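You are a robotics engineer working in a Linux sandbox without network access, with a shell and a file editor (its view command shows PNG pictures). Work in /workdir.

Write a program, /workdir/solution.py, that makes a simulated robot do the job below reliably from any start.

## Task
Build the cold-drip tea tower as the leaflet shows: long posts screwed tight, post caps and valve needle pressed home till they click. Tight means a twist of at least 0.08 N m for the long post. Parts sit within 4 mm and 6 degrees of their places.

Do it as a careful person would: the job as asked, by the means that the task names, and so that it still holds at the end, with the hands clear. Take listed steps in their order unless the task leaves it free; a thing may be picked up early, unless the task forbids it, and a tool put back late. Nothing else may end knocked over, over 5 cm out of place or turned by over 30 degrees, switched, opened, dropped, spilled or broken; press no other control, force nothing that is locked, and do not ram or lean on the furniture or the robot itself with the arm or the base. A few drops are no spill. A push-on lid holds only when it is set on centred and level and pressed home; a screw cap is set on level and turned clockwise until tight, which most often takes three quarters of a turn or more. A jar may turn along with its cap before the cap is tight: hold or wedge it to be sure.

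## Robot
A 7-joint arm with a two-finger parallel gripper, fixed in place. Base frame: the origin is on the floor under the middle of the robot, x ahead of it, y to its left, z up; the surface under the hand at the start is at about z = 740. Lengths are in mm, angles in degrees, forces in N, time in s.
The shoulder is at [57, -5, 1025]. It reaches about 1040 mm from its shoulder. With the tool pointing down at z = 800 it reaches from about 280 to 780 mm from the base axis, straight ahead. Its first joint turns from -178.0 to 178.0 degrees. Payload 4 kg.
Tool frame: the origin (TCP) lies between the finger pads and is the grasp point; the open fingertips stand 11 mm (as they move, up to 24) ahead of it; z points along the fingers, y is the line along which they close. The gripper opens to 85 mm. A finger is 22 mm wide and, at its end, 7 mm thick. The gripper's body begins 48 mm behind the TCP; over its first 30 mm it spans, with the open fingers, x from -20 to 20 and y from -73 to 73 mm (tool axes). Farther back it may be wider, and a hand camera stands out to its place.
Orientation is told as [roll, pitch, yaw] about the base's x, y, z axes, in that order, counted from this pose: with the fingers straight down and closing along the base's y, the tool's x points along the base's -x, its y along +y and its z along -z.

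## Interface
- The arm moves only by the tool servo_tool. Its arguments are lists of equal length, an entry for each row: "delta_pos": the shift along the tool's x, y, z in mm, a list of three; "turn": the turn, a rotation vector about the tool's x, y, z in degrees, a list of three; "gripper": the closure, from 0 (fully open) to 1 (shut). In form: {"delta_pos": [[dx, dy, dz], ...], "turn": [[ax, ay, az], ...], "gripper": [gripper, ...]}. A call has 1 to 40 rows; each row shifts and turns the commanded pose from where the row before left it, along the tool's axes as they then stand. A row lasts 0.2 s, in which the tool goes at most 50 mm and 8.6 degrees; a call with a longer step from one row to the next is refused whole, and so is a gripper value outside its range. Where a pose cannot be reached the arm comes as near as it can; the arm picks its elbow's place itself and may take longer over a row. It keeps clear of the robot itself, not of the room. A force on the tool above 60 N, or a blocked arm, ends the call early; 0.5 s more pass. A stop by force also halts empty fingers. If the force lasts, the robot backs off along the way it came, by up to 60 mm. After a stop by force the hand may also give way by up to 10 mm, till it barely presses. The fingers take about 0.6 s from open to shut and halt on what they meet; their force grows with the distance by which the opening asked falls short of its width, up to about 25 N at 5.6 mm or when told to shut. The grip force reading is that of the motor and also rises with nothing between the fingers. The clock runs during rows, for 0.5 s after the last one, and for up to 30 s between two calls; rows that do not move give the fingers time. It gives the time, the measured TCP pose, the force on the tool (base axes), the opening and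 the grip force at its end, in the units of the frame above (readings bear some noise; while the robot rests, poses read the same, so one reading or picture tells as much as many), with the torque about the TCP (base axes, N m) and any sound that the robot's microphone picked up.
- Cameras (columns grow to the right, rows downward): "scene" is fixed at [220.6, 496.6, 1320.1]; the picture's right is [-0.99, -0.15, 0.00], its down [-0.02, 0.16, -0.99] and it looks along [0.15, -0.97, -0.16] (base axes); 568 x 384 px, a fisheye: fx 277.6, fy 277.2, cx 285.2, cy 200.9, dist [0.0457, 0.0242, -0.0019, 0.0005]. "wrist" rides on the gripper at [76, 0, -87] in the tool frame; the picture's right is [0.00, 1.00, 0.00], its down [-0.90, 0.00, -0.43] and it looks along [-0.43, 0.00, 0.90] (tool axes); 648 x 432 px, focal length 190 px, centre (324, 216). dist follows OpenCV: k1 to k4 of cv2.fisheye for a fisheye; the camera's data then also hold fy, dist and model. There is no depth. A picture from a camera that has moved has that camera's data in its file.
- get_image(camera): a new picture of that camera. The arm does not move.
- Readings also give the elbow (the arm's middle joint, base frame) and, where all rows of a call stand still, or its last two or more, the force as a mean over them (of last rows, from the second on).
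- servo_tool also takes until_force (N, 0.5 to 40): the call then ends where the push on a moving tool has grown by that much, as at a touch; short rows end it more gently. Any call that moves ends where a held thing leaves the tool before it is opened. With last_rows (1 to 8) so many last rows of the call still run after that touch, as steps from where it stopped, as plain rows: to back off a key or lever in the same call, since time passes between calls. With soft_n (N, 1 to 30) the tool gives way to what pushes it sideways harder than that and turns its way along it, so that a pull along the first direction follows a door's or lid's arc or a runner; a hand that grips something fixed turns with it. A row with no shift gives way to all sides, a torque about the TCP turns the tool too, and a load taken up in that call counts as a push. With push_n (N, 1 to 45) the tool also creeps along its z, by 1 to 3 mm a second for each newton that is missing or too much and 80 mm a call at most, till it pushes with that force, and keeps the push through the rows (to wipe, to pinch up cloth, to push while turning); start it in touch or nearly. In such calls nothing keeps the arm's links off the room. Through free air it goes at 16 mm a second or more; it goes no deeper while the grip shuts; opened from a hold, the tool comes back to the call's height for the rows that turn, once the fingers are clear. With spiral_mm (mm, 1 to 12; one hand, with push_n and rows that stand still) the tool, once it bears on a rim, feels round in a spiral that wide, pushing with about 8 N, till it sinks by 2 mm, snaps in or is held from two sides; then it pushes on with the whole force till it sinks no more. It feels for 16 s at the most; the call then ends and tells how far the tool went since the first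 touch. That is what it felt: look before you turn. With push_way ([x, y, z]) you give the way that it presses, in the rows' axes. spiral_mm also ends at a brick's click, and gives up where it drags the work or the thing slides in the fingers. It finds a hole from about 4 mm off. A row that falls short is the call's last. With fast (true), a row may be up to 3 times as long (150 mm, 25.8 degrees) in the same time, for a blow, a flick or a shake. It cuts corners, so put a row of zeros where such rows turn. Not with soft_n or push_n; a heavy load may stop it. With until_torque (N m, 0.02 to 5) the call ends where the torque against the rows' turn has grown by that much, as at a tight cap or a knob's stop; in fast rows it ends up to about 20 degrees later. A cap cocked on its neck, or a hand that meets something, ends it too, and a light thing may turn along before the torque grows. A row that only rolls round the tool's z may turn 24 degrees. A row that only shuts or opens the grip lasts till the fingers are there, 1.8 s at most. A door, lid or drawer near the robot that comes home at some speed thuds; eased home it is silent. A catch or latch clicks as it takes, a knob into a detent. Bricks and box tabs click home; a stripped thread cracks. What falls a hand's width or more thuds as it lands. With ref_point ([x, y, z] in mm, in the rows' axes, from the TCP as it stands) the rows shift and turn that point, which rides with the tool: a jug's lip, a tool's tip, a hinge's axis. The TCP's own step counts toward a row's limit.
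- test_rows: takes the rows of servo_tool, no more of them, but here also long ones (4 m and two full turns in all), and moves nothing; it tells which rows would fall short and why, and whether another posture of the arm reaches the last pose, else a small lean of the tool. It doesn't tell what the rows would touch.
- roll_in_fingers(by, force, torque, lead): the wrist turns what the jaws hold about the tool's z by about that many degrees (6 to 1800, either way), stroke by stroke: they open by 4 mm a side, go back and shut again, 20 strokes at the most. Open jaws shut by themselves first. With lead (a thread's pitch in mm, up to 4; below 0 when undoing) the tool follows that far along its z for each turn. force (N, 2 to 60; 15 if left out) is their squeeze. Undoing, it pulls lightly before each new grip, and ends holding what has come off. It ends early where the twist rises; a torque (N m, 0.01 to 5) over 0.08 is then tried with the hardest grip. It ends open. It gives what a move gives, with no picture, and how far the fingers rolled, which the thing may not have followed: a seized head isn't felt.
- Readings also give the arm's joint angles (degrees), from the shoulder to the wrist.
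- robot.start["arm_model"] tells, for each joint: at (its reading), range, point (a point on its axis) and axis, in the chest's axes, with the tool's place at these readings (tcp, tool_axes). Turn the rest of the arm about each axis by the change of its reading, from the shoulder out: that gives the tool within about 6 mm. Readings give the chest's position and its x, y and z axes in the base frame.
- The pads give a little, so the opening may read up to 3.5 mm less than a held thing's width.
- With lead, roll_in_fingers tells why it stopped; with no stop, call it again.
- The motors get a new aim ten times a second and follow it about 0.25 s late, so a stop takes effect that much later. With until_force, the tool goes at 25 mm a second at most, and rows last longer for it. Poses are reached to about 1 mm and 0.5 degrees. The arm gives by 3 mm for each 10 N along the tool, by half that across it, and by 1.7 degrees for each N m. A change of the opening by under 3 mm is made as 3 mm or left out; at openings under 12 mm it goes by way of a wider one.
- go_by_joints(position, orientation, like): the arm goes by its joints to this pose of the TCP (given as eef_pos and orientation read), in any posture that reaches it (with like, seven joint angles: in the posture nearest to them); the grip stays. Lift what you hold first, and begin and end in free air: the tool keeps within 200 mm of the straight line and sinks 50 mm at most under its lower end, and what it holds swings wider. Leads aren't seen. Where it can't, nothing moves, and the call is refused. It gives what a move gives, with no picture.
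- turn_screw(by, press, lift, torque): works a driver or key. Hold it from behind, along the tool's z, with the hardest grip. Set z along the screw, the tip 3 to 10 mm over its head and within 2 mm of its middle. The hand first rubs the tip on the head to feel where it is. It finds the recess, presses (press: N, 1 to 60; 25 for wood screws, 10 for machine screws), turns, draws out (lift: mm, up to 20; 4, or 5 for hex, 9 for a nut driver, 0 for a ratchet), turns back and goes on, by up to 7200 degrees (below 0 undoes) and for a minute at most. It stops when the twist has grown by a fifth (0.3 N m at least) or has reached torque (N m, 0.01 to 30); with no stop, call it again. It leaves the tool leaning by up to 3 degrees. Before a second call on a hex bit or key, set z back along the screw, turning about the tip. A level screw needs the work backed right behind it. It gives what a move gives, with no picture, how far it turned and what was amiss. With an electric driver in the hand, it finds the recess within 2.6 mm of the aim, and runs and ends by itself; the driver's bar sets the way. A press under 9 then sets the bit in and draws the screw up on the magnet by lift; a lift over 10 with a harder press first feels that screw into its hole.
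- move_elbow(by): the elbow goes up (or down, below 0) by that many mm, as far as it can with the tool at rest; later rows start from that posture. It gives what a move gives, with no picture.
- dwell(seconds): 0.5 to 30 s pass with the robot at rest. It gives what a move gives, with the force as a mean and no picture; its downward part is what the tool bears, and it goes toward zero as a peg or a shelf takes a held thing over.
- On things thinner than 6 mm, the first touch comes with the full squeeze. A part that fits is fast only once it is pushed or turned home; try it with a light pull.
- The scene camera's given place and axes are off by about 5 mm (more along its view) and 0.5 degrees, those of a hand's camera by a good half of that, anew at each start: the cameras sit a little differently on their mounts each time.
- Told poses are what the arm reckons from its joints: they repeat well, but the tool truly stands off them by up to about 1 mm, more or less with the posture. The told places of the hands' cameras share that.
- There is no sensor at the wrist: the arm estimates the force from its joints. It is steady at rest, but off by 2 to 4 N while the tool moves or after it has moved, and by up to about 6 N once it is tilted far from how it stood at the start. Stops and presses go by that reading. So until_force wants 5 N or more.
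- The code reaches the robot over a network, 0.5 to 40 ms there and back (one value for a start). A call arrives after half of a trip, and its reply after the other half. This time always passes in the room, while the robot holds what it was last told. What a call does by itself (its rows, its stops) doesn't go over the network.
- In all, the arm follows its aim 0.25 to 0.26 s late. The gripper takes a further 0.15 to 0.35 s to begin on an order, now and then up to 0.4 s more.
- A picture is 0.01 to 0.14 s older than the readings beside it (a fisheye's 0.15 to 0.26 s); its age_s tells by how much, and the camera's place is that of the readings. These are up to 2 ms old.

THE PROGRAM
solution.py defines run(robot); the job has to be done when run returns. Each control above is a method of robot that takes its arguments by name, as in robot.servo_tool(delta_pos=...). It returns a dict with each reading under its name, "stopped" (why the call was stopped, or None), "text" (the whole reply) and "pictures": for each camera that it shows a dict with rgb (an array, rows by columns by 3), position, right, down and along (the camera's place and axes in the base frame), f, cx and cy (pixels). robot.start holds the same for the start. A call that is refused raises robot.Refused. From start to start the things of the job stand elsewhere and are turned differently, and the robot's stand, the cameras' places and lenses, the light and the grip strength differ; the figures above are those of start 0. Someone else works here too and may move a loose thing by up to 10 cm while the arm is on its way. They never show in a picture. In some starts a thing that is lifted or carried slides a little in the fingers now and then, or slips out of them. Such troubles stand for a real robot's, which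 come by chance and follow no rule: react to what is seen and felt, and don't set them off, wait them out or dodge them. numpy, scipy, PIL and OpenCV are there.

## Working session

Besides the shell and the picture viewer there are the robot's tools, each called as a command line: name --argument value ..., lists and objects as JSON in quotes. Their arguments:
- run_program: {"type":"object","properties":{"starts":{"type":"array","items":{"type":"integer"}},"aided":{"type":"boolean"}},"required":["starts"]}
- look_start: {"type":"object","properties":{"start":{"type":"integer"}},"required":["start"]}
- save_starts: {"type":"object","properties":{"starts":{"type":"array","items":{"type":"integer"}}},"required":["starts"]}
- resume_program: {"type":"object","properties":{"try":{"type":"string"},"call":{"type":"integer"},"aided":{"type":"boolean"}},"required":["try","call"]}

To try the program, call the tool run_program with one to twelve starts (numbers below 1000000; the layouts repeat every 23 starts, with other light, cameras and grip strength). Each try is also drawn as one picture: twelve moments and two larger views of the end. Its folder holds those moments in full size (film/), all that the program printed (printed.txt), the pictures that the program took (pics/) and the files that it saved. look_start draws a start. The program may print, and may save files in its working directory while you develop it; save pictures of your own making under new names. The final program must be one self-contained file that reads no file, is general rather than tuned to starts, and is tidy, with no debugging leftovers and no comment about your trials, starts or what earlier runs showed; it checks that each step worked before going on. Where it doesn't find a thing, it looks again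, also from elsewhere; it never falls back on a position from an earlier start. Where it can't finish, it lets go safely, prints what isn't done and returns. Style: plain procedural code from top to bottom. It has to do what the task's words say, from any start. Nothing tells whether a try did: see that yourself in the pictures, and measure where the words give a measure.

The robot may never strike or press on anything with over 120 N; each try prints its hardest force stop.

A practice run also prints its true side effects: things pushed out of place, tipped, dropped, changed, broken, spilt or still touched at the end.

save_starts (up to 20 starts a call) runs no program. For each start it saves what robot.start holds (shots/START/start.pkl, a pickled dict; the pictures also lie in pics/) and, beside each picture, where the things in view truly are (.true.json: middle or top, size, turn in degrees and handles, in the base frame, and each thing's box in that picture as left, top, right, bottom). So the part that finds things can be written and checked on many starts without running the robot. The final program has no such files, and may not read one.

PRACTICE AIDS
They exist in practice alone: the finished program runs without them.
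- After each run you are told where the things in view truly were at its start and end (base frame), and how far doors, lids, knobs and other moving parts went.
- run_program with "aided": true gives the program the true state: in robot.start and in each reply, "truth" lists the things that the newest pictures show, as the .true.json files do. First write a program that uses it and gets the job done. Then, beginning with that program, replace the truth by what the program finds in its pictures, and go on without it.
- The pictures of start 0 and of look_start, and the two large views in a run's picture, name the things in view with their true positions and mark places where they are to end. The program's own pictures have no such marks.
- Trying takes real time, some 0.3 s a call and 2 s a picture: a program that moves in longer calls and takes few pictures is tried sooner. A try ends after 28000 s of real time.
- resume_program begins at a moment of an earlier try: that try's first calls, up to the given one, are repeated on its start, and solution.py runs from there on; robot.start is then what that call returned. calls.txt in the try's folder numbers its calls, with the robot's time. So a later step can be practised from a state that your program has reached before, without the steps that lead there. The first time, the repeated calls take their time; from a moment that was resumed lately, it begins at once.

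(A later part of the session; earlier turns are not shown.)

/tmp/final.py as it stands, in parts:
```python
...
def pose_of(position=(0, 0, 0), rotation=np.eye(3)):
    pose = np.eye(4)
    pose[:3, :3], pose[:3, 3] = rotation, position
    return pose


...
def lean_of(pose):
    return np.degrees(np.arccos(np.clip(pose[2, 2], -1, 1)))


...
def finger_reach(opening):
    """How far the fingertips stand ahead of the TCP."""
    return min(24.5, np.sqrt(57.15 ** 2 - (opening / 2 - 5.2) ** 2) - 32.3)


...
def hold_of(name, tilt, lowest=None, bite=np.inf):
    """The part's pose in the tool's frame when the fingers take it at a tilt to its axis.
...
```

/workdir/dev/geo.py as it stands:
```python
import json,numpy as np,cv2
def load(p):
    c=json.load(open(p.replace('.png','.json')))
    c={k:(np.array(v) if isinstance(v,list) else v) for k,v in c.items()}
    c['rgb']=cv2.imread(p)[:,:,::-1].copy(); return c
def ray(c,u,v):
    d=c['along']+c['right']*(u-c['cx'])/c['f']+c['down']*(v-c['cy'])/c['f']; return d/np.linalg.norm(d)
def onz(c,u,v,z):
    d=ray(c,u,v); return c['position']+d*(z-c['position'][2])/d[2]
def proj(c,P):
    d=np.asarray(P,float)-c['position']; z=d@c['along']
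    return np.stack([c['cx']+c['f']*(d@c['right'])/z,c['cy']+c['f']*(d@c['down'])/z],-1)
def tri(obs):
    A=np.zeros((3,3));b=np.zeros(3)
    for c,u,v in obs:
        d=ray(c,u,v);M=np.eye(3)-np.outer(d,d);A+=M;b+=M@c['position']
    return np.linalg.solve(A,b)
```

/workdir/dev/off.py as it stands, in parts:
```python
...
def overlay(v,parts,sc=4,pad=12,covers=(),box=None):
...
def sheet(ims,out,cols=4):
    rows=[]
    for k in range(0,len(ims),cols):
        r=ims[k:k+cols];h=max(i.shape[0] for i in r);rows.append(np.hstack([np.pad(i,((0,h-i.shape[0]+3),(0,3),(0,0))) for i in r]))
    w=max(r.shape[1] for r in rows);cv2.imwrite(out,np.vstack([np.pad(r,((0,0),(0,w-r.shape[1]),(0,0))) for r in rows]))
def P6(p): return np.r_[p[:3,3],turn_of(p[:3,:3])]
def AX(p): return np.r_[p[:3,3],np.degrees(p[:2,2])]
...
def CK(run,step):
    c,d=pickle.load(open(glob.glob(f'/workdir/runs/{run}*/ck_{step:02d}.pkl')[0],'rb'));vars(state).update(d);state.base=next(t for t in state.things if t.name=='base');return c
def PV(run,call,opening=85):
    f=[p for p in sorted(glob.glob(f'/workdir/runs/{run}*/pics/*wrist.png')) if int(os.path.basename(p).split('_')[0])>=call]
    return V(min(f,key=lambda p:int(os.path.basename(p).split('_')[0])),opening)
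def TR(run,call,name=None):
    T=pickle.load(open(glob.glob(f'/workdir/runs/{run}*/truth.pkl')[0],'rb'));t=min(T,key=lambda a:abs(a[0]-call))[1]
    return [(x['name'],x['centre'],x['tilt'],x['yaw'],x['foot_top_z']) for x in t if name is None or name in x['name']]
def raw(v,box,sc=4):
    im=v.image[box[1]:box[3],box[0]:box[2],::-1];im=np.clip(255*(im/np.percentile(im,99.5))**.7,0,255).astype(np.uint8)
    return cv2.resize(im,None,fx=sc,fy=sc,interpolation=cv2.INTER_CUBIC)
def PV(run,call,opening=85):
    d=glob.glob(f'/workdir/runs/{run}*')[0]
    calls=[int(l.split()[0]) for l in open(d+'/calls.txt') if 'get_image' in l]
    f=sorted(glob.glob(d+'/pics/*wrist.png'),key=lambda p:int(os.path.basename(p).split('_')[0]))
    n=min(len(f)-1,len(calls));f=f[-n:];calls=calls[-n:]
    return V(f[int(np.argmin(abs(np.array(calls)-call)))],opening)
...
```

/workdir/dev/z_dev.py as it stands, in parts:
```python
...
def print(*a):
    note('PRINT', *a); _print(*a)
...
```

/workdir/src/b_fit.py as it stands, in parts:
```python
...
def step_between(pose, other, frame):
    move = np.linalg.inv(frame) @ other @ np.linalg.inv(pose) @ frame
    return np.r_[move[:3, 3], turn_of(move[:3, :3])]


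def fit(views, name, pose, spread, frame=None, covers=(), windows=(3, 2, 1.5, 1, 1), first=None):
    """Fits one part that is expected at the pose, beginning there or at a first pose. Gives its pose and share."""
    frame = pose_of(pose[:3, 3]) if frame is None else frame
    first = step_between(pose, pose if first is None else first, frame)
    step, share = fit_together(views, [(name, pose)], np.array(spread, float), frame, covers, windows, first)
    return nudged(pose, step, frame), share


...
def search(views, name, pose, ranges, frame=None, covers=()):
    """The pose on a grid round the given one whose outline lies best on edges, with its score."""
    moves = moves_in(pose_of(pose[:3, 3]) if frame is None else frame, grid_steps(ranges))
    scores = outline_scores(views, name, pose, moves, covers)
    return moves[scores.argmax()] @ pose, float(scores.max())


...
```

```bash
cd /workdir && awk '$1>=110 && $1<=156' runs/058_start139/moves.txt | cut -c1-250; cat src/d_more.py | sed -n 1,170p
```

```text
110 servo_tool 11 185.3 [524.7, 86.3, 904.6] [-0.1, 12.4, -168.6] J [-1.4, 24.5, -15.8, 106.6, 10.8, 37.7, -8.8] E [232.9, -10.1, 1408.0] F [1.0, 0.1, 1.4] 16.0 stopped in row 5: the force on the tool changed by as much as was asked; the commanded po
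111 servo_tool 4 186.7 [523.5, 86.1, 904.9] [-0.1, 12.1, -168.6] J [-1.5, 24.5, -15.9, 106.4, 10.7, 38.2, -8.6] E [232.9, -10.1, 1408.0] F [0.7, -0.4, -9.1] 16.0 None []
112 servo_tool 4 188.2 [523.5, 86.3, 929.2] [-0.9, 12.0, -168.9] J [-3.0, 22.5, -17.0, 104.3, 8.6, 42.3, -6.7] E [217.9, -14.1, 1414.2] F [0.6, -0.5, -15.5] 16.7 None []
114 servo_tool 31 190.0 [524.4, 86.2, 993.0] [1.8, 11.6, -162.4] J [-3.3, 18.3, -18.4, 97.0, 8.3, 54.1, -0.4] E [189.9, -13.0, 1425.2] F [1.1, 0.1, 0.8] 0.0 stopped in row 5: the held thing left the tool; the commanded pose is now the measured one []
115 servo_tool 20 194.5 [470.6, 122.5, 1005.4] [0.3, 0.0, -28.4] J [-16.8, 25.8, -49.1, 90.8, 20.0, 72.4, 116.1] E [229.1, -59.1, 1406.2] F [0.8, -0.4, -0.1] 0.0 None []
116 move_elbow 0 196.0 [470.5, 122.9, 1005.9] [0.0, 0.2, -28.5] J [-5.8, 21.7, -31.4, 90.7, 11.6, 70.9, 123.9] E [211.1, -21.9, 1417.0] F [0.1, -0.4, -0.2] 0.0 None []
117 servo_tool 1 197.5 [470.4, 122.8, 1005.1] [0.0, 0.2, -28.5] J [-5.8, 21.7, -31.5, 90.9, 11.7, 70.8, 123.8] E [211.1, -21.9, 1417.0] F [0.5, 0.2, -0.1] 85.3 None []
119 servo_tool 13 200.7 [567.9, 141.1, 954.9] [-0.2, 0.1, -119.4] J [10.5, 34.1, -8.3, 76.7, 4.8, 69.6, 41.5] E [291.9, 38.1, 1373.9] F [-0.3, -0.5, -0.1] 85.3 None []
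121 servo_tool 14 204.1 [583.9, 43.5, 955.0] [0.0, 0.1, 139.5] J [14.2, 33.7, 16.4, 77.9, -9.5, 69.7, -37.7] E [288.9, 52.1, 1374.0] F [0.3, -0.4, 0.0] 85.3 None []
123 servo_tool 13 207.4 [488.1, 26.2, 955.6] [-0.1, 0.1, 48.5] J [32.4, 24.5, 41.2, 98.5, -17.6, 63.7, -117.4] E [214.0, 90.1, 1406.0] F [0.7, -1.5, 0.7] 85.3 None []
125 servo_tool 3 211.3 [459.6, 66.9, 967.9] [0.0, 0.0, 54.5] J [39.1, 20.0, 40.0, 101.5, -14.2, 63.6, -119.9] E [179.1, 88.1, 1419.1] F [0.9, -0.5, 0.3] 85.3 None []
127 servo_tool 13 214.5 [522.0, 83.3, 967.7] [0.4, -0.2, 145.2] J [21.7, 26.1, 17.4, 88.3, -8.0, 67.2, -37.7] E [235.9, 64.1, 1402.2] F [-0.1, -0.7, 0.8] 85.3 None []
129 servo_tool 14 217.9 [505.2, 144.8, 968.7] [0.1, 0.1, -116.9] J [13.1, 25.6, -7.0, 88.3, 3.2, 66.1, 42.4] E [238.0, 36.0, 1403.9] F [0.9, -0.7, 0.9] 85.3 None []
131 servo_tool 13 221.2 [443.8, 130.1, 968.9] [-0.1, -0.1, -26.6] J [-1.3, 20.0, -26.9, 99.6, 10.2, 62.8, 124.5] E [201.1, -8.8, 1421.0] F [0.9, -0.8, -0.4] 85.3 None []
133 servo_tool 20 229.3 [473.4, 471.6, 949.0] [0.0, -0.4, -170.1] J [50.8, 48.8, 6.1, 49.0, -4.8, 82.6, -36.3] E [264.9, 241.9, 1301.0] F [1.4, 0.3, -0.7] 85.3 None []
134 servo_tool 1 230.5 [473.2, 471.4, 950.0] [0.0, -0.4, -170.1] J [50.8, 48.8, 6.0, 49.0, -4.8, 82.7, -36.2] E [265.1, 241.7, 1302.1] F [1.6, -0.1, -0.6] 33.7 None []
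136 servo_tool 2 231.6 [473.0, 471.8, 941.2] [-0.1, 0.1, -170.1] J [51.1, 48.6, 6.1, 50.9, -4.6, 80.5, -36.4] E [262.9, 241.9, 1301.9] F [1.3, -1.9, 0.7] 33.7 None []
137 servo_tool 16 235.3 [473.0, 472.3, 870.3] [-0.1, 0.1, -170.1] J [51.7, 51.7, 7.1, 58.1, -6.0, 70.5, -35.4] E [269.1, 256.0, 1285.0] F [0.3, -1.1, 1.7] 33.7 None []
139 servo_tool 1 236.5 [473.0, 472.3, 870.6] [-0.1, 0.1, -170.1] J [51.7, 51.7, 7.1, 58.0, -6.0, 70.5, -35.4] E [269.1, 256.0, 1285.0] F [0.3, -1.0, 1.9] 15.6 None []
140 servo_tool 4 237.8 [473.3, 472.0, 882.3] [-0.1, 0.1, -170.1] J [51.7, 51.1, 7.2, 57.0, -5.9, 72.1, -35.5] E [267.7, 254.0, 1288.0] F [0.8, -0.4, -0.6] 15.6 None []
141 servo_tool 5 239.4 [473.6, 472.0, 950.0] [-0.1, 0.0, -170.1] J [51.4, 48.6, 7.2, 49.4, -5.5, 82.2, -35.9] E [262.0, 244.2, 1301.9] F [0.3, -0.4, -0.8] 15.6 None []
143 servo_tool 22 244.6 [528.4, 87.8, 916.1] [0.1, 0.1, -169.0] J [16.6, 29.7, 9.2, 92.2, -5.2, 58.5, 5.2] E [261.9, 54.1, 1390.0] F [1.0, -0.1, 0.1] 15.6 None []
145 servo_tool 29 251.2 [529.8, 60.6, 1031.0] [-0.1, 0.1, -37.6] J [-5.8, 25.1, -20.4, 78.8, 8.6, 77.8, 127.7] E [235.0, -24.0, 1407.0] F [0.6, 0.1, -1.4] 15.6 None []
147 servo_tool 18 255.5 [592.4, 64.2, 1029.4] [0.1, 0.3, -128.0] J [7.5, 32.0, 1.5, 65.7, -1.0, 82.0, 45.9] E [281.9, 24.1, 1380.9] F [-0.3, -0.4, -0.6] 15.6 None []
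149 servo_tool 20 260.1 [596.8, 0.7, 1030.9] [0.2, 0.0, 134.9] J [12.1, 33.1, 22.9, 65.4, -12.2, 83.9, -36.4] E [288.0, 43.0, 1376.1] F [0.5, -1.0, -1.0] 15.6 None []
151 servo_tool 18 264.4 [532.9, -3.5, 1029.5] [0.2, 0.1, 44.6] J [27.9, 27.4, 45.9, 80.8, -19.7, 80.2, -117.3] E [238.0, 85.8, 1395.9] F [1.9, -0.8, -0.5] 15.6 None []
153 servo_tool 36 272.8 [489.6, 107.8, 1039.7] [0.3, 2.0, -166.0] J [23.5, 17.6, 12.9, 86.8, -3.9, 74.1, 3.8] E [180.1, 45.9, 1424.9] F [0.4, -1.4, 6.0] 15.3 stopped in row 33: the force on the tool passed its limit at 84 N (the readings are from aft


# ---------------------------------------------------------------- finding a part that has fallen

def flipped(name, pose):
    return pose @ pose_of(height_of(name) * UP, turn_by([180, 0, 0]))


def ends_match(views, name, pose):
    """How well the two ends of a rod's silhouette lie on edges; each may shift a little in each picture."""
    shifts, total = grid_steps({0: span(3, 0.25), 1: span(3, 0.25)})[:, None, :2], 0.0
    for view, end in itertools.product(views, carried(pose, np.outer([0, height_of(name)], UP))):
        if in_sight(view, end[None], border=20)[0]:
            hull = cv2.convexHull(project(view, carried(pose, shape_points(name, 0.5))).astype(np.float32))[:, 0]
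            hull = np.r_[hull, hull[:1]]
            lengths = np.r_[0, np.cumsum(np.linalg.norm(np.diff(hull, axis=0), axis=1))]
            pixels = np.transpose([np.interp(np.arange(0, lengths[-1], 0.5), lengths, column) for column in hull.T])
            normals = unit(np.gradient(pixels, axis=0))[:, ::-1] * [1, -1]
            near = np.linalg.norm(pixels - project(view, end), axis=1) < 9 * view.f / in_camera(view, end)[2]
            total += np.sqrt(edge_strength(view, pixels[near] + shifts, normals[None, near], cv2.INTER_CUBIC)).mean(1).max()
    return total


def solid_points(name, grown, count):
    """Points spread over the part's surface after it is grown or shrunk, relative to its middle."""
    solid = [segment(piece.z0, piece.z1, piece.r0, piece.r1, piece.bore * (name == 'ring')) for piece in SHAPES[name]]
    reach = np.array([radius_of(name), radius_of(name), height_of(name) / 2]) + 8
    points = np.random.default_rng(0).uniform(-reach, reach, (60000, 3))
    distance = distance_to_shape(solid, points + [0, 0, height_of(name) / 2])
    return points[np.argsort(abs(distance - grown))[:count]]


def without_parts(view, parts):
    """The view's colours alone, with the parts' pixels shut out."""
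    free = open_pixels(view).copy()
    for part in parts:
        free[cv2.dilate(silhouette(view, part.name, part.pose), np.ones((4, 4))) > 0] = 0
    material_in(view, 'table')
    return SimpleNamespace(**{**vars(view), 'slope': None, 'masks': {**view.masks, 'open': free}})


def stray_material(views, name, area):
    """How much each cell of the space over the area shows the part's material where no known part accounts for it.

    Gives the place of the first cell and the cells' values.
    """
    tops = [bounds_of(part)[1][2] + 40 for part in state.things if part.built and area[3] - area[2] < 600]
    heights = np.arange(TABLE - 6, max([TABLE + max(height_of(name) + 30, 90)] + tops), CELL)
    alike = [thing for thing in state.things if MATERIAL[thing.name] == MATERIAL[name].replace('copper', 'wood')
             or MATERIAL[name] == 'grey' and thing.name not in RACKED]
    unexplained = [without_parts(view, alike) for view in views]
    xs, ys = np.arange(*area[:2], CELL), np.arange(*area[2:], CELL)
    values = np.stack([material_at(unexplained, material_of(name, True), plane(xs, ys, z), 0.5) * (z > TABLE) for z in heights], -1)
    return np.array([xs[0], ys[0], heights[0]]), np.pad(values[1:-1, 1:-1, 1:-1], 1)


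def climb(scores_of, pose, middle, reach, turn):
    """Improves a pose by ever smaller random moves about the part's middle. Gives it with its score."""
    random = np.random.default_rng(0)
    for shrink in 0.72 ** np.arange(7):
        steps = np.r_[np.zeros((1, 6)), random.normal(size=(120, 6)) * shrink * [reach, reach, reach, turn, turn, 0]]
        moves = moves_in(pose @ pose_of(middle), steps)
        scores = scores_of(pose, moves)
        pose = moves[scores.argmax()] @ pose
    return pose, float(scores.max())


def rough_poses(views, name, area, count):
    """The poses, at any tilt, in which the part best fills the stray material."""
    corner, values = stray_material(views, name, area)
    middle = height_of(name) / 2 * UP
    inner, outer = solid_points(name, -2.0, 70) + middle, solid_points(name, 5.0, 70) + middle
    probes, weights = np.r_[inner, outer], np.r_[np.ones(70), np.full(70, -0.8)] / 70

    def filling(pose, moves):
        poses = moves @ pose
        cells = np.round((probes @ poses[:, :3, :3].transpose(0, 2, 1) + poses[:, None, :3, 3] - corner) / CELL).astype(int)
        return values[tuple(np.moveaxis(np.clip(cells, 0, np.array(values.shape) - 1), -1, 0))] @ weights

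    spots = corner + CELL * np.argwhere(values > 0.5)
    for thing in state.fixtures[1:]:
        spots = spots[distance_to(thing, spots) > (0 if thing.name == 'leaflet' else -40)]
    if not len(spots):
        return []
    random = np.random.default_rng(0)
    poses = np.tile(np.eye(4), (40000, 1, 1))
    poses[:, :3, :3] = Rotation.from_quat(random.normal(size=(len(poses), 4))).as_matrix()
    poses[:, :3, 3] = random.choice(spots, len(poses)) - (poses[:, :3, :3] @ random.choice(inner, len(poses))[..., None])[..., 0]
    turn = np.degrees(5 / max(radius_of(name), height_of(name) / 2))
    scores = np.concatenate([filling(np.eye(4), some) for some in np.split(poses, 20)])
    found = [climb(filling, pose, middle, 4, turn) for pose in distinct(name, poses[np.argsort(-scores)[:1500]], 30)]
    found.sort(key=lambda pair: -pair[1])
    best = distinct(name, [pose for pose, score in found if score > max(0.1, 0.5 * found[0][1])], count)
    turned = [flipped(name, pose) for pose in best]
    if name == 'ring':
        return [pose for pose in best + turned if lean_of(pose) < 90]
    slides = pose_of() + np.outer(span(30, 2), np.eye(16)[11]).reshape(-1, 4, 4)
    return best + [(pose @ slides)[filling(np.eye(4), pose @ slides).argmax()] if radius_of(name) < 10 else pose for pose in turned]


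def distinct(name, poses, count):
    """The first poses that differ clearly from each other."""
    kept = []
    for pose in poses:
        if len(kept) < count and not any(abs(pose[:3, 2] @ other[:3, 2]) > 0.96 and np.linalg.norm(middle_of(name, pose) - middle_of(name, other)) < 12
                                         for other in kept):
            kept.append(pose)
    return kept


def heading_of(pose):
    return np.degrees(np.arctan2(pose[1, 2], pose[0, 2]))


def footing(name, pose):
    """How likely it is, from 0 to 1, that a part stays at a pose that is no rest on the table."""
    points = carried(pose, shape_points(name, 4.0))
    over_table = points[:, 2].min() - TABLE
    props = [thing for thing in obstacles_but(state.fixtures[0]) if over_table < 8 or thing.name not in ('wall', 'leaflet')]
    gap = min(max(distance_to(thing, points).min(), -np.inf if thing.name in KIT else 0) for thing in props)
    unpropped = np.interp(over_table, [40, 90], [0.72, 0.2])
    return np.interp(gap, [-10, -4, 3, 10], [0.5, 0.93, 0.93, unpropped]) * np.interp(over_table, [-10, -2], [0.3, 1])


def fit_freely(views, name, pose):
    """Fits a part at any tilt; if it then rests on the table, it is set there exactly. Gives its pose and likeness."""
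    frame, covers = pose @ pose_of(height_of(name) / 2 * UP), covers_near(middle_of(name, pose), 200)
    if name == 'ring':
        pose = turned_to_marks(views, name, fit(views, name, pose, [5, 5, 5, 10, 10, 0], frame, covers, (4, 4, 3, 2))[0], covers)
    pose, share = fit(views, name, pose, [3, 3, 3, 5, 5, 2 * (name == 'ring')], frame, covers, (3, 2, 1.5, 1, 1))
    options = [(pose, likeness(views, name, pose, share, covers) * footing(name, pose))]
    x, y, z = middle_of(name, pose)
    for tilt in RESTS[name]:
        flat = resting(name, x, y, tilt, heading_of(pose))
        if abs(tilt - lean_of(pose)) < 15 and abs(middle_of(name, flat)[2] - z) < 8:
            options.append(settle(views, name, flat, 1.5, covers))
    pose, alike = max(options, key=lambda pair: pair[1])
    if name not in GLASSES:  # what showed this colour from the beginning is something else
        alike *= np.interp(colour_match(nearest_views(state.first_views, middle_of(name, pose), 4), name, pose)[0], [0.35, 0.65], [1, 0.4])
    if name in RACKED:  # the outline of a rod says little of where it ends
        ends = carried(pose, np.outer([6, height_of(name) - 10], UP))
        alike *= 0.5 + min(0.5, material_at(views, material_of(name, lean_of(pose) > 20), ends[None]).min())
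    return pose, alike


def fallen_options(views, name, area, hints):
    """Poses in which a fallen part may rest, on the table or on other things, with how like the part each looks."""
    middle, size = height_of(name) / 2 * UP, max(radius_of(name), height_of(name) / 2)
    starts = [(pose, 1.0) for pose in hints]
    for pose in rough_poses(views, name, area, 6):
        near, covers = nearest_views(views, middle_of(name, pose), 4), covers_near(middle_of(name, pose), 200)
        starts.append(climb(lambda at, moves: outline_scores(near, name, at, moves, covers), pose, middle, 2, np.degrees(3 / size)))
        for tilt in RESTS[name]:
            if abs(tilt - lean_of(pose)) < 35 or size < 15 or size == radius_of(name):
                flat = resting(name, *middle_of(name, pose)[:2], tilt, heading_of(pose))
                ranges = {0: span(7.5, 2.5), 1: span(7.5, 2.5), 2: [0, 8, 15, 24, 30],
                          5: np.degrees(span(5 * (0 < tilt < 180), 2.5) / size)}
                starts.append(search(near, name, flat, ranges, pose_of(middle_of(name, flat)), covers))
    fits = [fit_freely(nearest_views(views, middle_of(name, pose), 4), name, pose) for pose, _ in sorted(starts, key=lambda pair: -pair[1])[:20]]
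    return [SimpleNamespace(name=name, pose=pose, likeness=alike, built=False) for pose, alike in fits]
```

View /workdir/runs/058_start139/film.png

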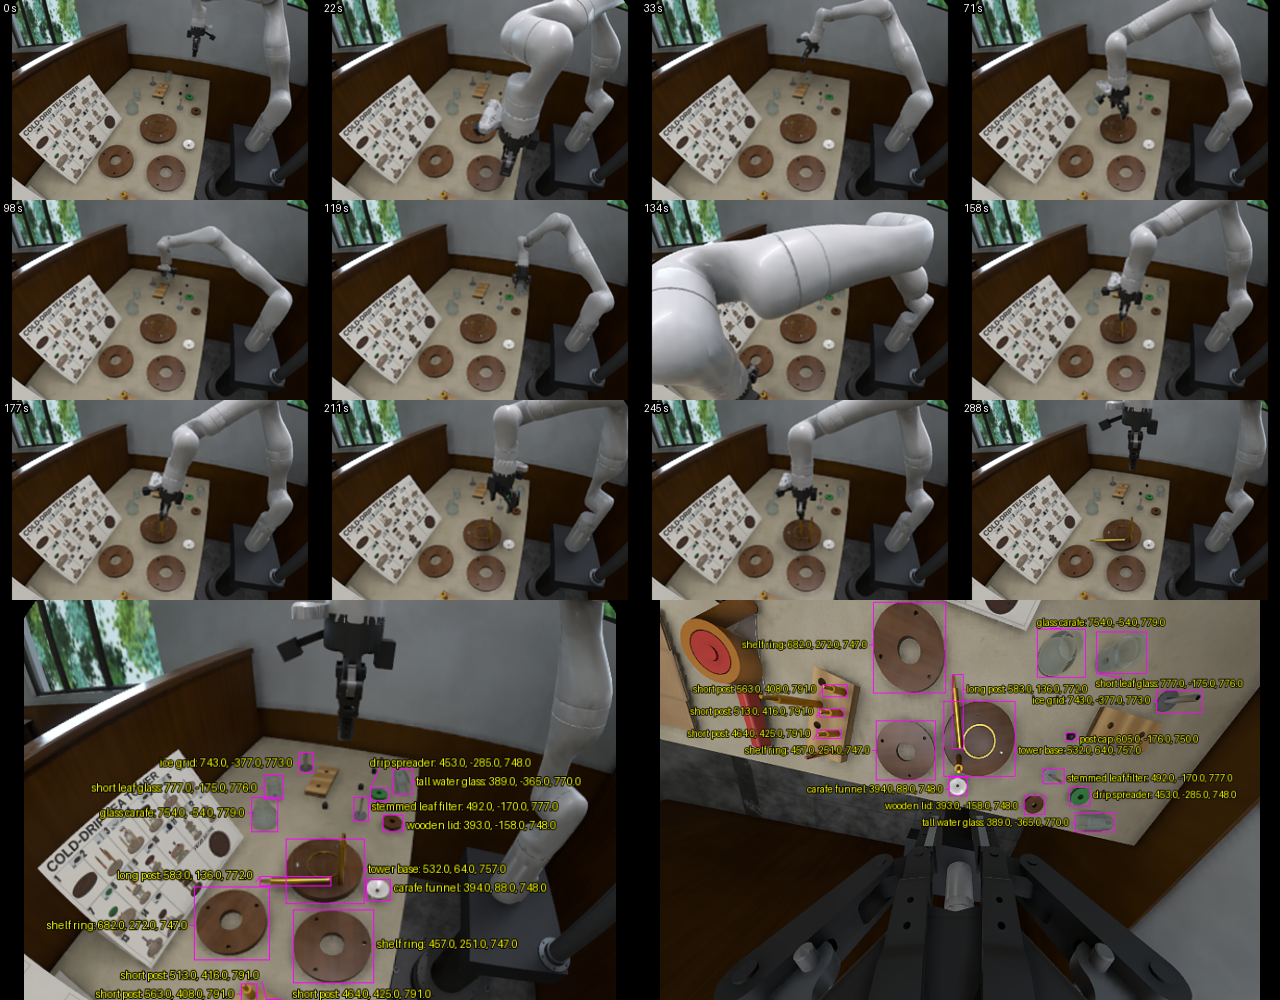

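```bash
cd /workdir && cat > dev/q.py <<'E'
import glob,re,numpy as np,collections
S=collections.defaultdict(list)
for f in sorted(glob.glob('runs/0[345]*/log.txt')):
    run=f.split('/')[1];step=None;aside=False;seq=[]
    for l in open(f):
        m=re.search(r'STEP (\d+) (.*)',l)
        if m: step=(int(m[1]),m[2]);aside=False
        if 'ASIDE' in l: aside=True
        m=re.search(r'\[(\d+)\] +short (-?[\d.]+)',l)
        if m and step:
            if not aside: S[step[1]].append((float(m[2]),run,int(m[1])))
            aside=False
for k,v in S.items():
    a=np.array([x[0] for x in v]);h=collections.Counter(np.round(a).astype(int).tolist())
    print(k,len(a),sorted(h.items()))
print([x for x in S['long post'] if x[0]>4.3])
# pulls
for f in sorted(glob.glob('runs/0[345]*/moves.txt')):
    for l in open(f):
        m=re.search(r'F \[(.*?)\]',l)
        if m:
            F=[float(x) for x in m[1].split(',')]
            if F[2]<-8.5: print(f.split('/')[1],l[:60],F,l.split(']')[-2][:60])
E
python dev/q.py | cut -c1-600 | head -70
```

```text
long post 201 [(-1, 1), (0, 1), (2, 13), (3, 161), (4, 21), (5, 2), (6, 2)]
carafe 65 [(-1, 2), (0, 49), (1, 13), (2, 1)]
funnel 65 [(-1, 4), (0, 54), (1, 7)]
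ring 160 [(-6, 1), (-5, 3), (-1, 6), (0, 92), (1, 28), (2, 3), (6, 1), (15, 3), (16, 1), (17, 1), (23, 7), (24, 11), (26, 1), (27, 1), (28, 1)]
leaf glass 68 [(-1, 12), (0, 42), (1, 6), (2, 5), (45, 3)]
filter 119 [(-1, 3), (0, 55), (1, 11), (2, 2), (57, 15), (58, 26), (59, 3), (60, 4)]
spreader 63 [(-3, 3), (-2, 1), (-1, 7), (0, 51), (1, 1)]
short post 183 [(-2, 2), (-1, 14), (0, 149), (1, 13), (2, 1), (10, 1), (11, 2), (30, 1)]
cap 145 [(0, 3), (1, 64), (2, 68), (3, 6), (4, 2), (10, 1), (13, 1)]
water glass 55 [(-1, 11), (0, 39), (1, 2), (29, 3)]
needle 47 [(-5, 2), (-2, 1), (-1, 1), (1, 9), (2, 1), (3, 6), (4, 10), (5, 16), (10, 1)]
ice grid 41 [(-1, 1), (0, 35), (1, 4), (12, 1)]
lid 40 [(0, 29), (1, 11)]
[(5.3, '058_start139', 84), (5.65, '058_start139', 93), (5.55, '058_start139', 101), (5.33, '058_start139', 110)]
058_start139 111 servo_tool 4 186.7 [523.5, 86.1, 904.9] [-0.1, 12.1, -16 [0.7, -0.4, -9.1]  16.0 None [
058_start139 112 servo_tool 4 188.2 [523.5, 86.3, 929.2] [-0.9, 12.0, -16 [0.6, -0.5, -15.5]  16.7 None [
```

```bash
cd /workdir && awk '$1>=66 && $1<=112' runs/058_start139/moves.txt | cut -c1-90,160-260; cat > dev/q.py <<'E'
exec(open('dev/off.py').read())
run='058_start139'
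ims=[]
for c in (74,76,78,87,104,113):
    v=PV(run,c,16);ims.append(raw(v,(264,150,384,330),3.5))
    print(c,v.path,[t for t in TR(run,c) if 'long' in t[0] or 'base' in t[0]], P6(v.tool))
sheet(ims,'v/a.png',3)
E
python dev/q.py
```

```text
67 servo_tool 2 135.0 [569.9, 455.9, 940.9] [-0.2, 10.0, 169.6] J [42.7, 54.0, -8.6, 41.5,one []
68 servo_tool 15 138.5 [569.1, 454.4, 871.0] [-0.1, 10.0, 170.1] J [42.4, 56.1, -8.0, 49.9None []
70 servo_tool 2 139.5 [570.1, 456.2, 871.5] [-0.2, 10.0, 170.1] J [42.5, 56.3, -8.0, 49.3,None []
71 servo_tool 1 140.6 [570.1, 455.5, 871.5] [0.2, 10.3, 170.2] J [42.7, 56.4, -7.7, 49.2, one []
72 servo_tool 4 142.0 [570.1, 455.7, 883.3] [0.3, 10.3, 170.2] J [42.8, 56.0, -7.7, 47.9, None []
73 servo_tool 5 143.5 [570.0, 455.5, 949.1] [0.3, 10.2, 170.2] J [43.2, 53.9, -7.7, 40.0, one []
75 servo_tool 22 148.7 [530.1, 86.8, 915.6] [0.0, 9.9, -170.2] J [-1.2, 25.4, -16.2, 102.0 None []
77 servo_tool 2 149.9 [528.7, 86.4, 925.8] [0.4, 10.8, -170.1] J [-1.1, 23.9, -16.2, 102.3None []
79 servo_tool 2 151.0 [527.6, 86.3, 921.1] [-0.1, 10.7, -170.2] J [-1.6, 24.3, -16.4, 102.None []
80 servo_tool 2 151.9 [528.0, 86.2, 916.5] [0.4, 10.7, -169.6] J [-1.1, 24.6, -16.1, 103.2None []
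81 servo_tool 1 152.7 [528.1, 86.2, 913.0] [0.4, 10.8, -170.1] J [-0.7, 24.9, -15.8, 103.6 None []
82 servo_tool 8 154.8 [528.3, 86.5, 906.1] [0.4, 10.8, -170.1] J [-0.5, 25.5, -15.5, 104.2 None []
83 servo_tool 1 155.5 [528.6, 86.7, 904.2] [0.3, 10.9, -170.1] J [-0.6, 25.7, -15.5, 104.3one []
84 servo_tool 11 157.1 [528.6, 86.7, 904.2] [0.2, 11.0, -170.1] J [-0.7, 25.6, -15.5, 104. stopped in row 5: the force on the tool changed by as much as was asked; the commanded pose now lies
85 servo_tool 4 158.5 [528.0, 86.5, 908.5] [0.3, 10.9, -170.1] J [-0.7, 25.3, -15.6, 104.10 None []
86 servo_tool 3 159.6 [527.7, 86.5, 925.9] [0.3, 10.9, -170.1] J [-1.1, 23.8, -16.1, 102.60 None []
88 servo_tool 2 160.8 [527.6, 86.6, 920.8] [0.3, 10.9, -169.6] J [-1.2, 24.2, -16.1, 103.1None []
89 servo_tool 1 161.5 [526.7, 85.8, 916.9] [0.2, 11.4, -169.6] J [-1.3, 24.2, -16.1, 104.1None []
90 servo_tool 1 162.2 [527.5, 86.3, 912.8] [0.2, 11.3, -169.6] J [-1.1, 24.6, -15.9, 104.3 None []
91 servo_tool 7 164.2 [526.9, 86.2, 905.4] [0.2, 11.3, -169.6] J [-0.9, 25.2, -15.6, 105.0None []
92 servo_tool 1 164.9 [527.4, 86.4, 904.6] [0.1, 11.4, -169.6] J [-1.0, 25.3, -15.6, 105.1 None []
93 servo_tool 11 166.4 [527.5, 86.5, 904.6] [0.1, 11.4, -169.6] J [-0.9, 25.3, -15.6, 105. stopped in row 5: the force on the tool changed by as much as was asked; the commanded pose now lies
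94 servo_tool 4 167.7 [527.0, 86.1, 908.7] [0.2, 11.4, -169.6] J [-0.9, 24.9, -15.7, 104.80 None []
95 servo_tool 3 168.8 [527.5, 86.7, 926.1] [0.2, 11.4, -169.6] J [-1.3, 23.5, -16.2, 103.2None []
97 servo_tool 2 170.0 [526.9, 86.3, 920.8] [0.2, 11.3, -169.1] J [-1.5, 23.9, -16.2, 103.7None []
98 servo_tool 1 170.7 [527.1, 86.5, 917.3] [0.2, 11.3, -169.1] J [-1.3, 24.2, -16.1, 104.0 None []
99 servo_tool 2 171.7 [527.4, 86.5, 913.1] [0.2, 11.3, -169.1] J [-1.2, 24.5, -15.9, 104.3one []
100 servo_tool 8 173.8 [526.5, 86.4, 904.6] [0.1, 11.4, -169.1] J [-1.0, 25.2, -15.7, 105.None []
101 servo_tool 11 175.6 [527.0, 86.1, 904.6] [0.0, 11.9, -169.1] J [-1.2, 25.0, -15.7, 105 stopped in row 6: the force on the tool changed by as much as was asked; the commanded pose now lies
102 servo_tool 4 176.9 [527.4, 86.3, 909.1] [0.0, 11.9, -169.1] J [-1.3, 24.6, -15.8, 105..0 None []
103 servo_tool 3 178.1 [527.4, 86.3, 925.6] [0.0, 11.8, -169.1] J [-1.7, 23.3, -16.3, 103.0 None []
105 servo_tool 2 179.2 [523.4, 86.2, 921.1] [0.0, 11.8, -168.6] J [-1.8, 23.2, -16.4, 104.0 None []
106 servo_tool 1 180.0 [524.1, 85.0, 916.7] [0.0, 11.8, -168.6] J [-1.8, 23.7, -16.3, 105. None []
107 servo_tool 1 180.7 [524.2, 85.8, 914.3] [0.0, 12.3, -168.6] J [-1.8, 23.6, -16.2, 105.0 None []
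108 servo_tool 9 183.0 [524.1, 85.7, 905.7] [0.0, 12.2, -168.6] J [-1.5, 24.4, -15.8, 106. None []
109 servo_tool 1 183.8 [524.7, 86.3, 904.6] [-0.1, 12.4, -168.6] J [-1.5, 24.5, -15.8, 106 None []
110 servo_tool 11 185.3 [524.7, 86.3, 904.6] [-0.1, 12.4, -168.6] J [-1.4, 24.5, -15.8, 100 stopped in row 5: the force on the tool changed by as much as was asked; the commanded pose now lie
111 servo_tool 4 186.7 [523.5, 86.1, 904.9] [-0.1, 12.1, -168.6] J [-1.5, 24.5, -15.9, 106.0 None []
112 servo_tool 4 188.2 [523.5, 86.3, 929.2] [-0.9, 12.0, -168.9] J [-3.0, 22.5, -17.0, 104.7 None []
74 /workdir/runs/058_start139/pics/090_wrist.png [('tower base', [564.0, 30.0, 757.0], 0, -90.0, [740.0, 775.0]), ('long post', [472.0, 472.0, 827.0], 0, 80.0, [746.0, 908.0]), ('long post', [522.0, 464.0, 827.0], 0, 80.0, [746.0, 908.0])] [569.94 455.05 949.14 177.51 -15.09  15.96]
76 /workdir/runs/058_start139/pics/092_wrist.png [('tower base', [564.0, 30.0, 757.0], 0, -90.0, [740.0, 775.0]), ('long post', [472.0, 472.0, 827.0], 0, 80.0, [746.0, 908.0])] [ 529.94   86.44  915.65 -177.8   -15.4   -15.56]
78 /workdir/runs/058_start139/pics/095_wrist.png [('tower base', [564.0, 30.0, 757.0], 0, -90.0, [740.0, 775.0]), ('long post', [472.0, 472.0, 827.0], 0, 80.0, [746.0, 908.0])] [ 528.67   86.12  925.63 -177.98  -15.47  -17.02]
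87 /workdir/runs/058_start139/pics/105_wrist.png [('tower base', [563.0, 31.0, 757.0], 0, -89.0, [740.0, 775.0]), ('long post', [472.0, 472.0, 827.0], 0, 80.0, [746.0, 908.0])] [ 527.71   86.01  926.07 -177.81  -15.44  -17.06]
104 /workdir/runs/058_start139/pics/124_wrist.png [('tower base', [563.0, 31.0, 757.0], 0, -89.0, [740.0, 775.0]), ('long post', [472.0, 472.0, 827.0], 0, 80.0, [746.0, 908.0])] [ 527.3    85.74  925.59 -177.11  -16.99  -18.49]
113 /workdir/runs/058_start139/pics/134_wrist.png [('tower base', [546.0, 45.0, 770.0], 9, -85.0, [732.0, 809.0]), ('long post', [472.0, 472.0, 827.0], 0, 80.0, [746.0, 908.0])] [ 523.67   85.8   929.37 -176.12  -17.42  -18.61]
```

View /workdir/v/a.png

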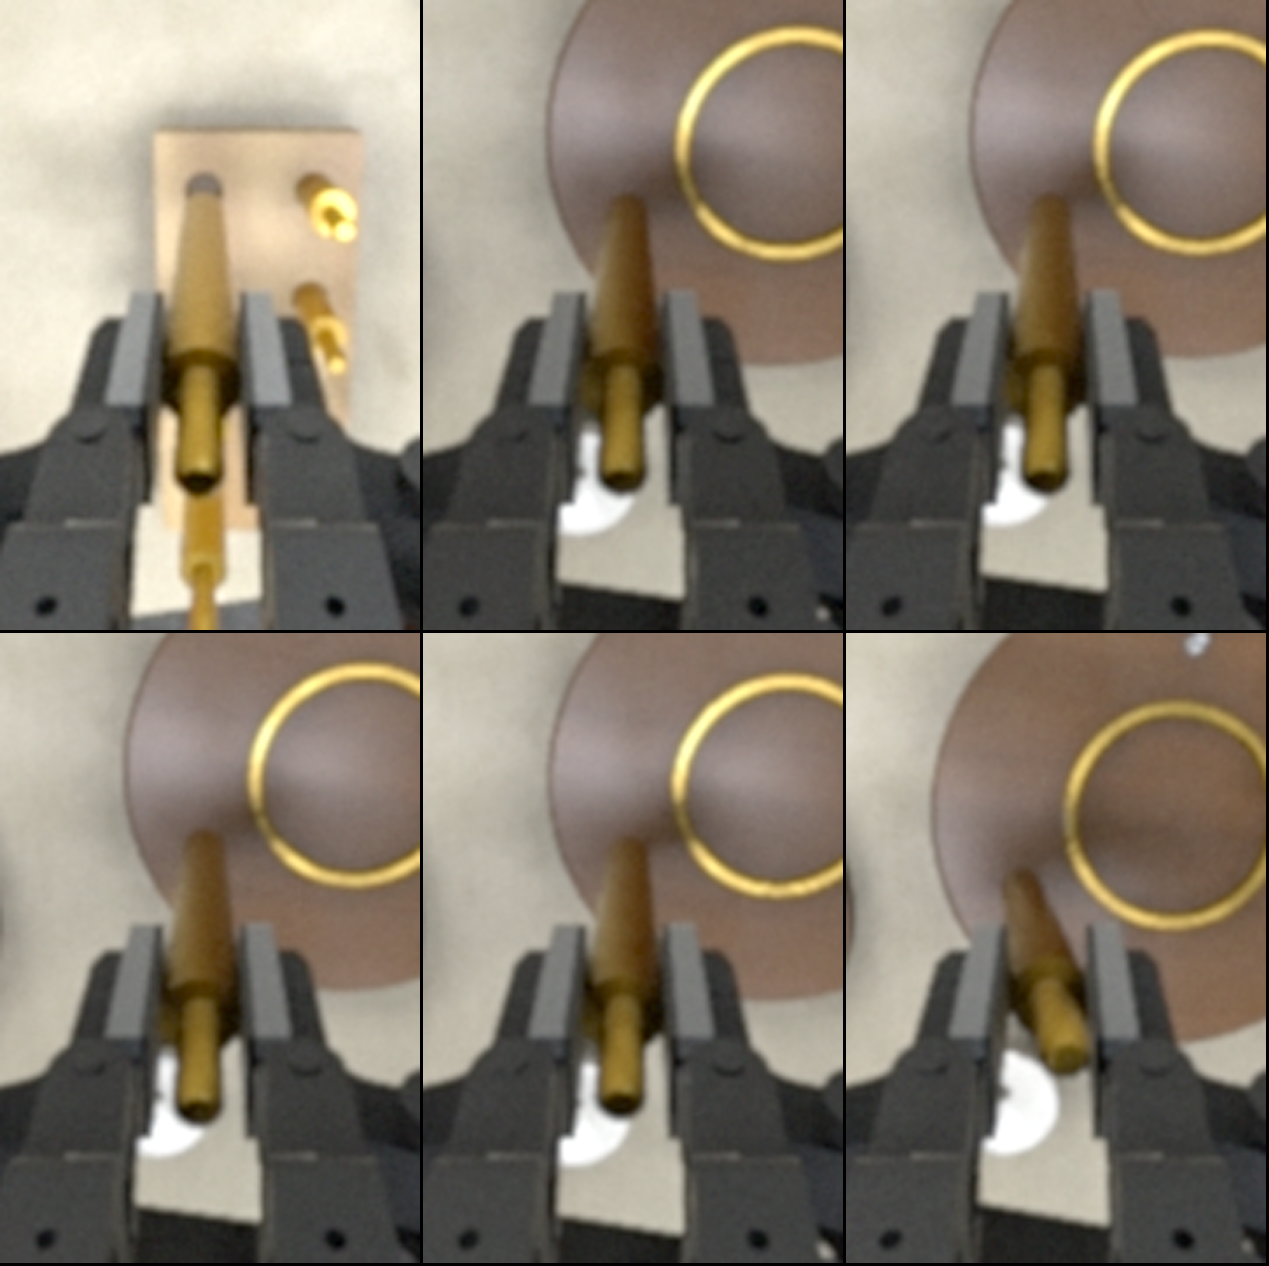

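```bash
cd /workdir && cat > dev/q.py <<'E'
exec(open('dev/off.py').read())
run='058_start139'
CK(run,0)
ims=[]
v=PV(run,78,16)
hold=hold_of('long post',10)
for side in (10,-10):
    h=hold_of('long post',side); print(side,AX(v.tool@h))
hold=min((hold_of('long post',s) for s in (10,-10)),key=lambda h:lean_of(v.tool@h))
for s in (0,2,4,6,8,9.5,11.7,14):
    p=v.tool@hold@pose_of([0,0,-s])
    pads=v.tool@pose_of([0,0,finger_reach(16)-4])
    q,sh=fit([v],'long post',p,[0.8,0.4,0.01,0.2,2,0],pads,windows=(1.5,1,1))
    print(s,sh,step_between(v.tool@hold,q,pads))
    ims.append(overlay(v,[('long post',q)],sc=6,box=(300,195,350,305)))
sheet(ims,'v/a.png',4)
E
python dev/q.py
```

```text
10 [532.5   85.89 800.14  -0.95   0.24]
-10 [571.25  92.71 807.71 -20.19  -3.14]
0 0.5024039834163945 [-0.06 -0.18 -0.    0.14  0.94  0.  ]
2 0.516175290942999 [ 0.6  -0.26  1.97  0.12  0.12  0.  ]
4 0.4770049086787957 [-0.71 -0.17  3.95  0.15  0.5   0.  ]
6 0.4586458120328454 [-0.81 -0.19  5.91  0.16  0.14  0.  ]
8 0.4737759605724411 [-1.62 -0.2   7.88  0.15  0.2   0.  ]
9.5 0.5306072915704855 [-1.1  -0.19  9.34  0.17 -0.37  0.  ]
11.7 0.6434248986093294 [-2.11 -0.16 11.51  0.18 -0.39  0.  ]
14 0.6372749567669482 [-3.78 -0.18 13.79  0.14  0.16  0.  ]
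```

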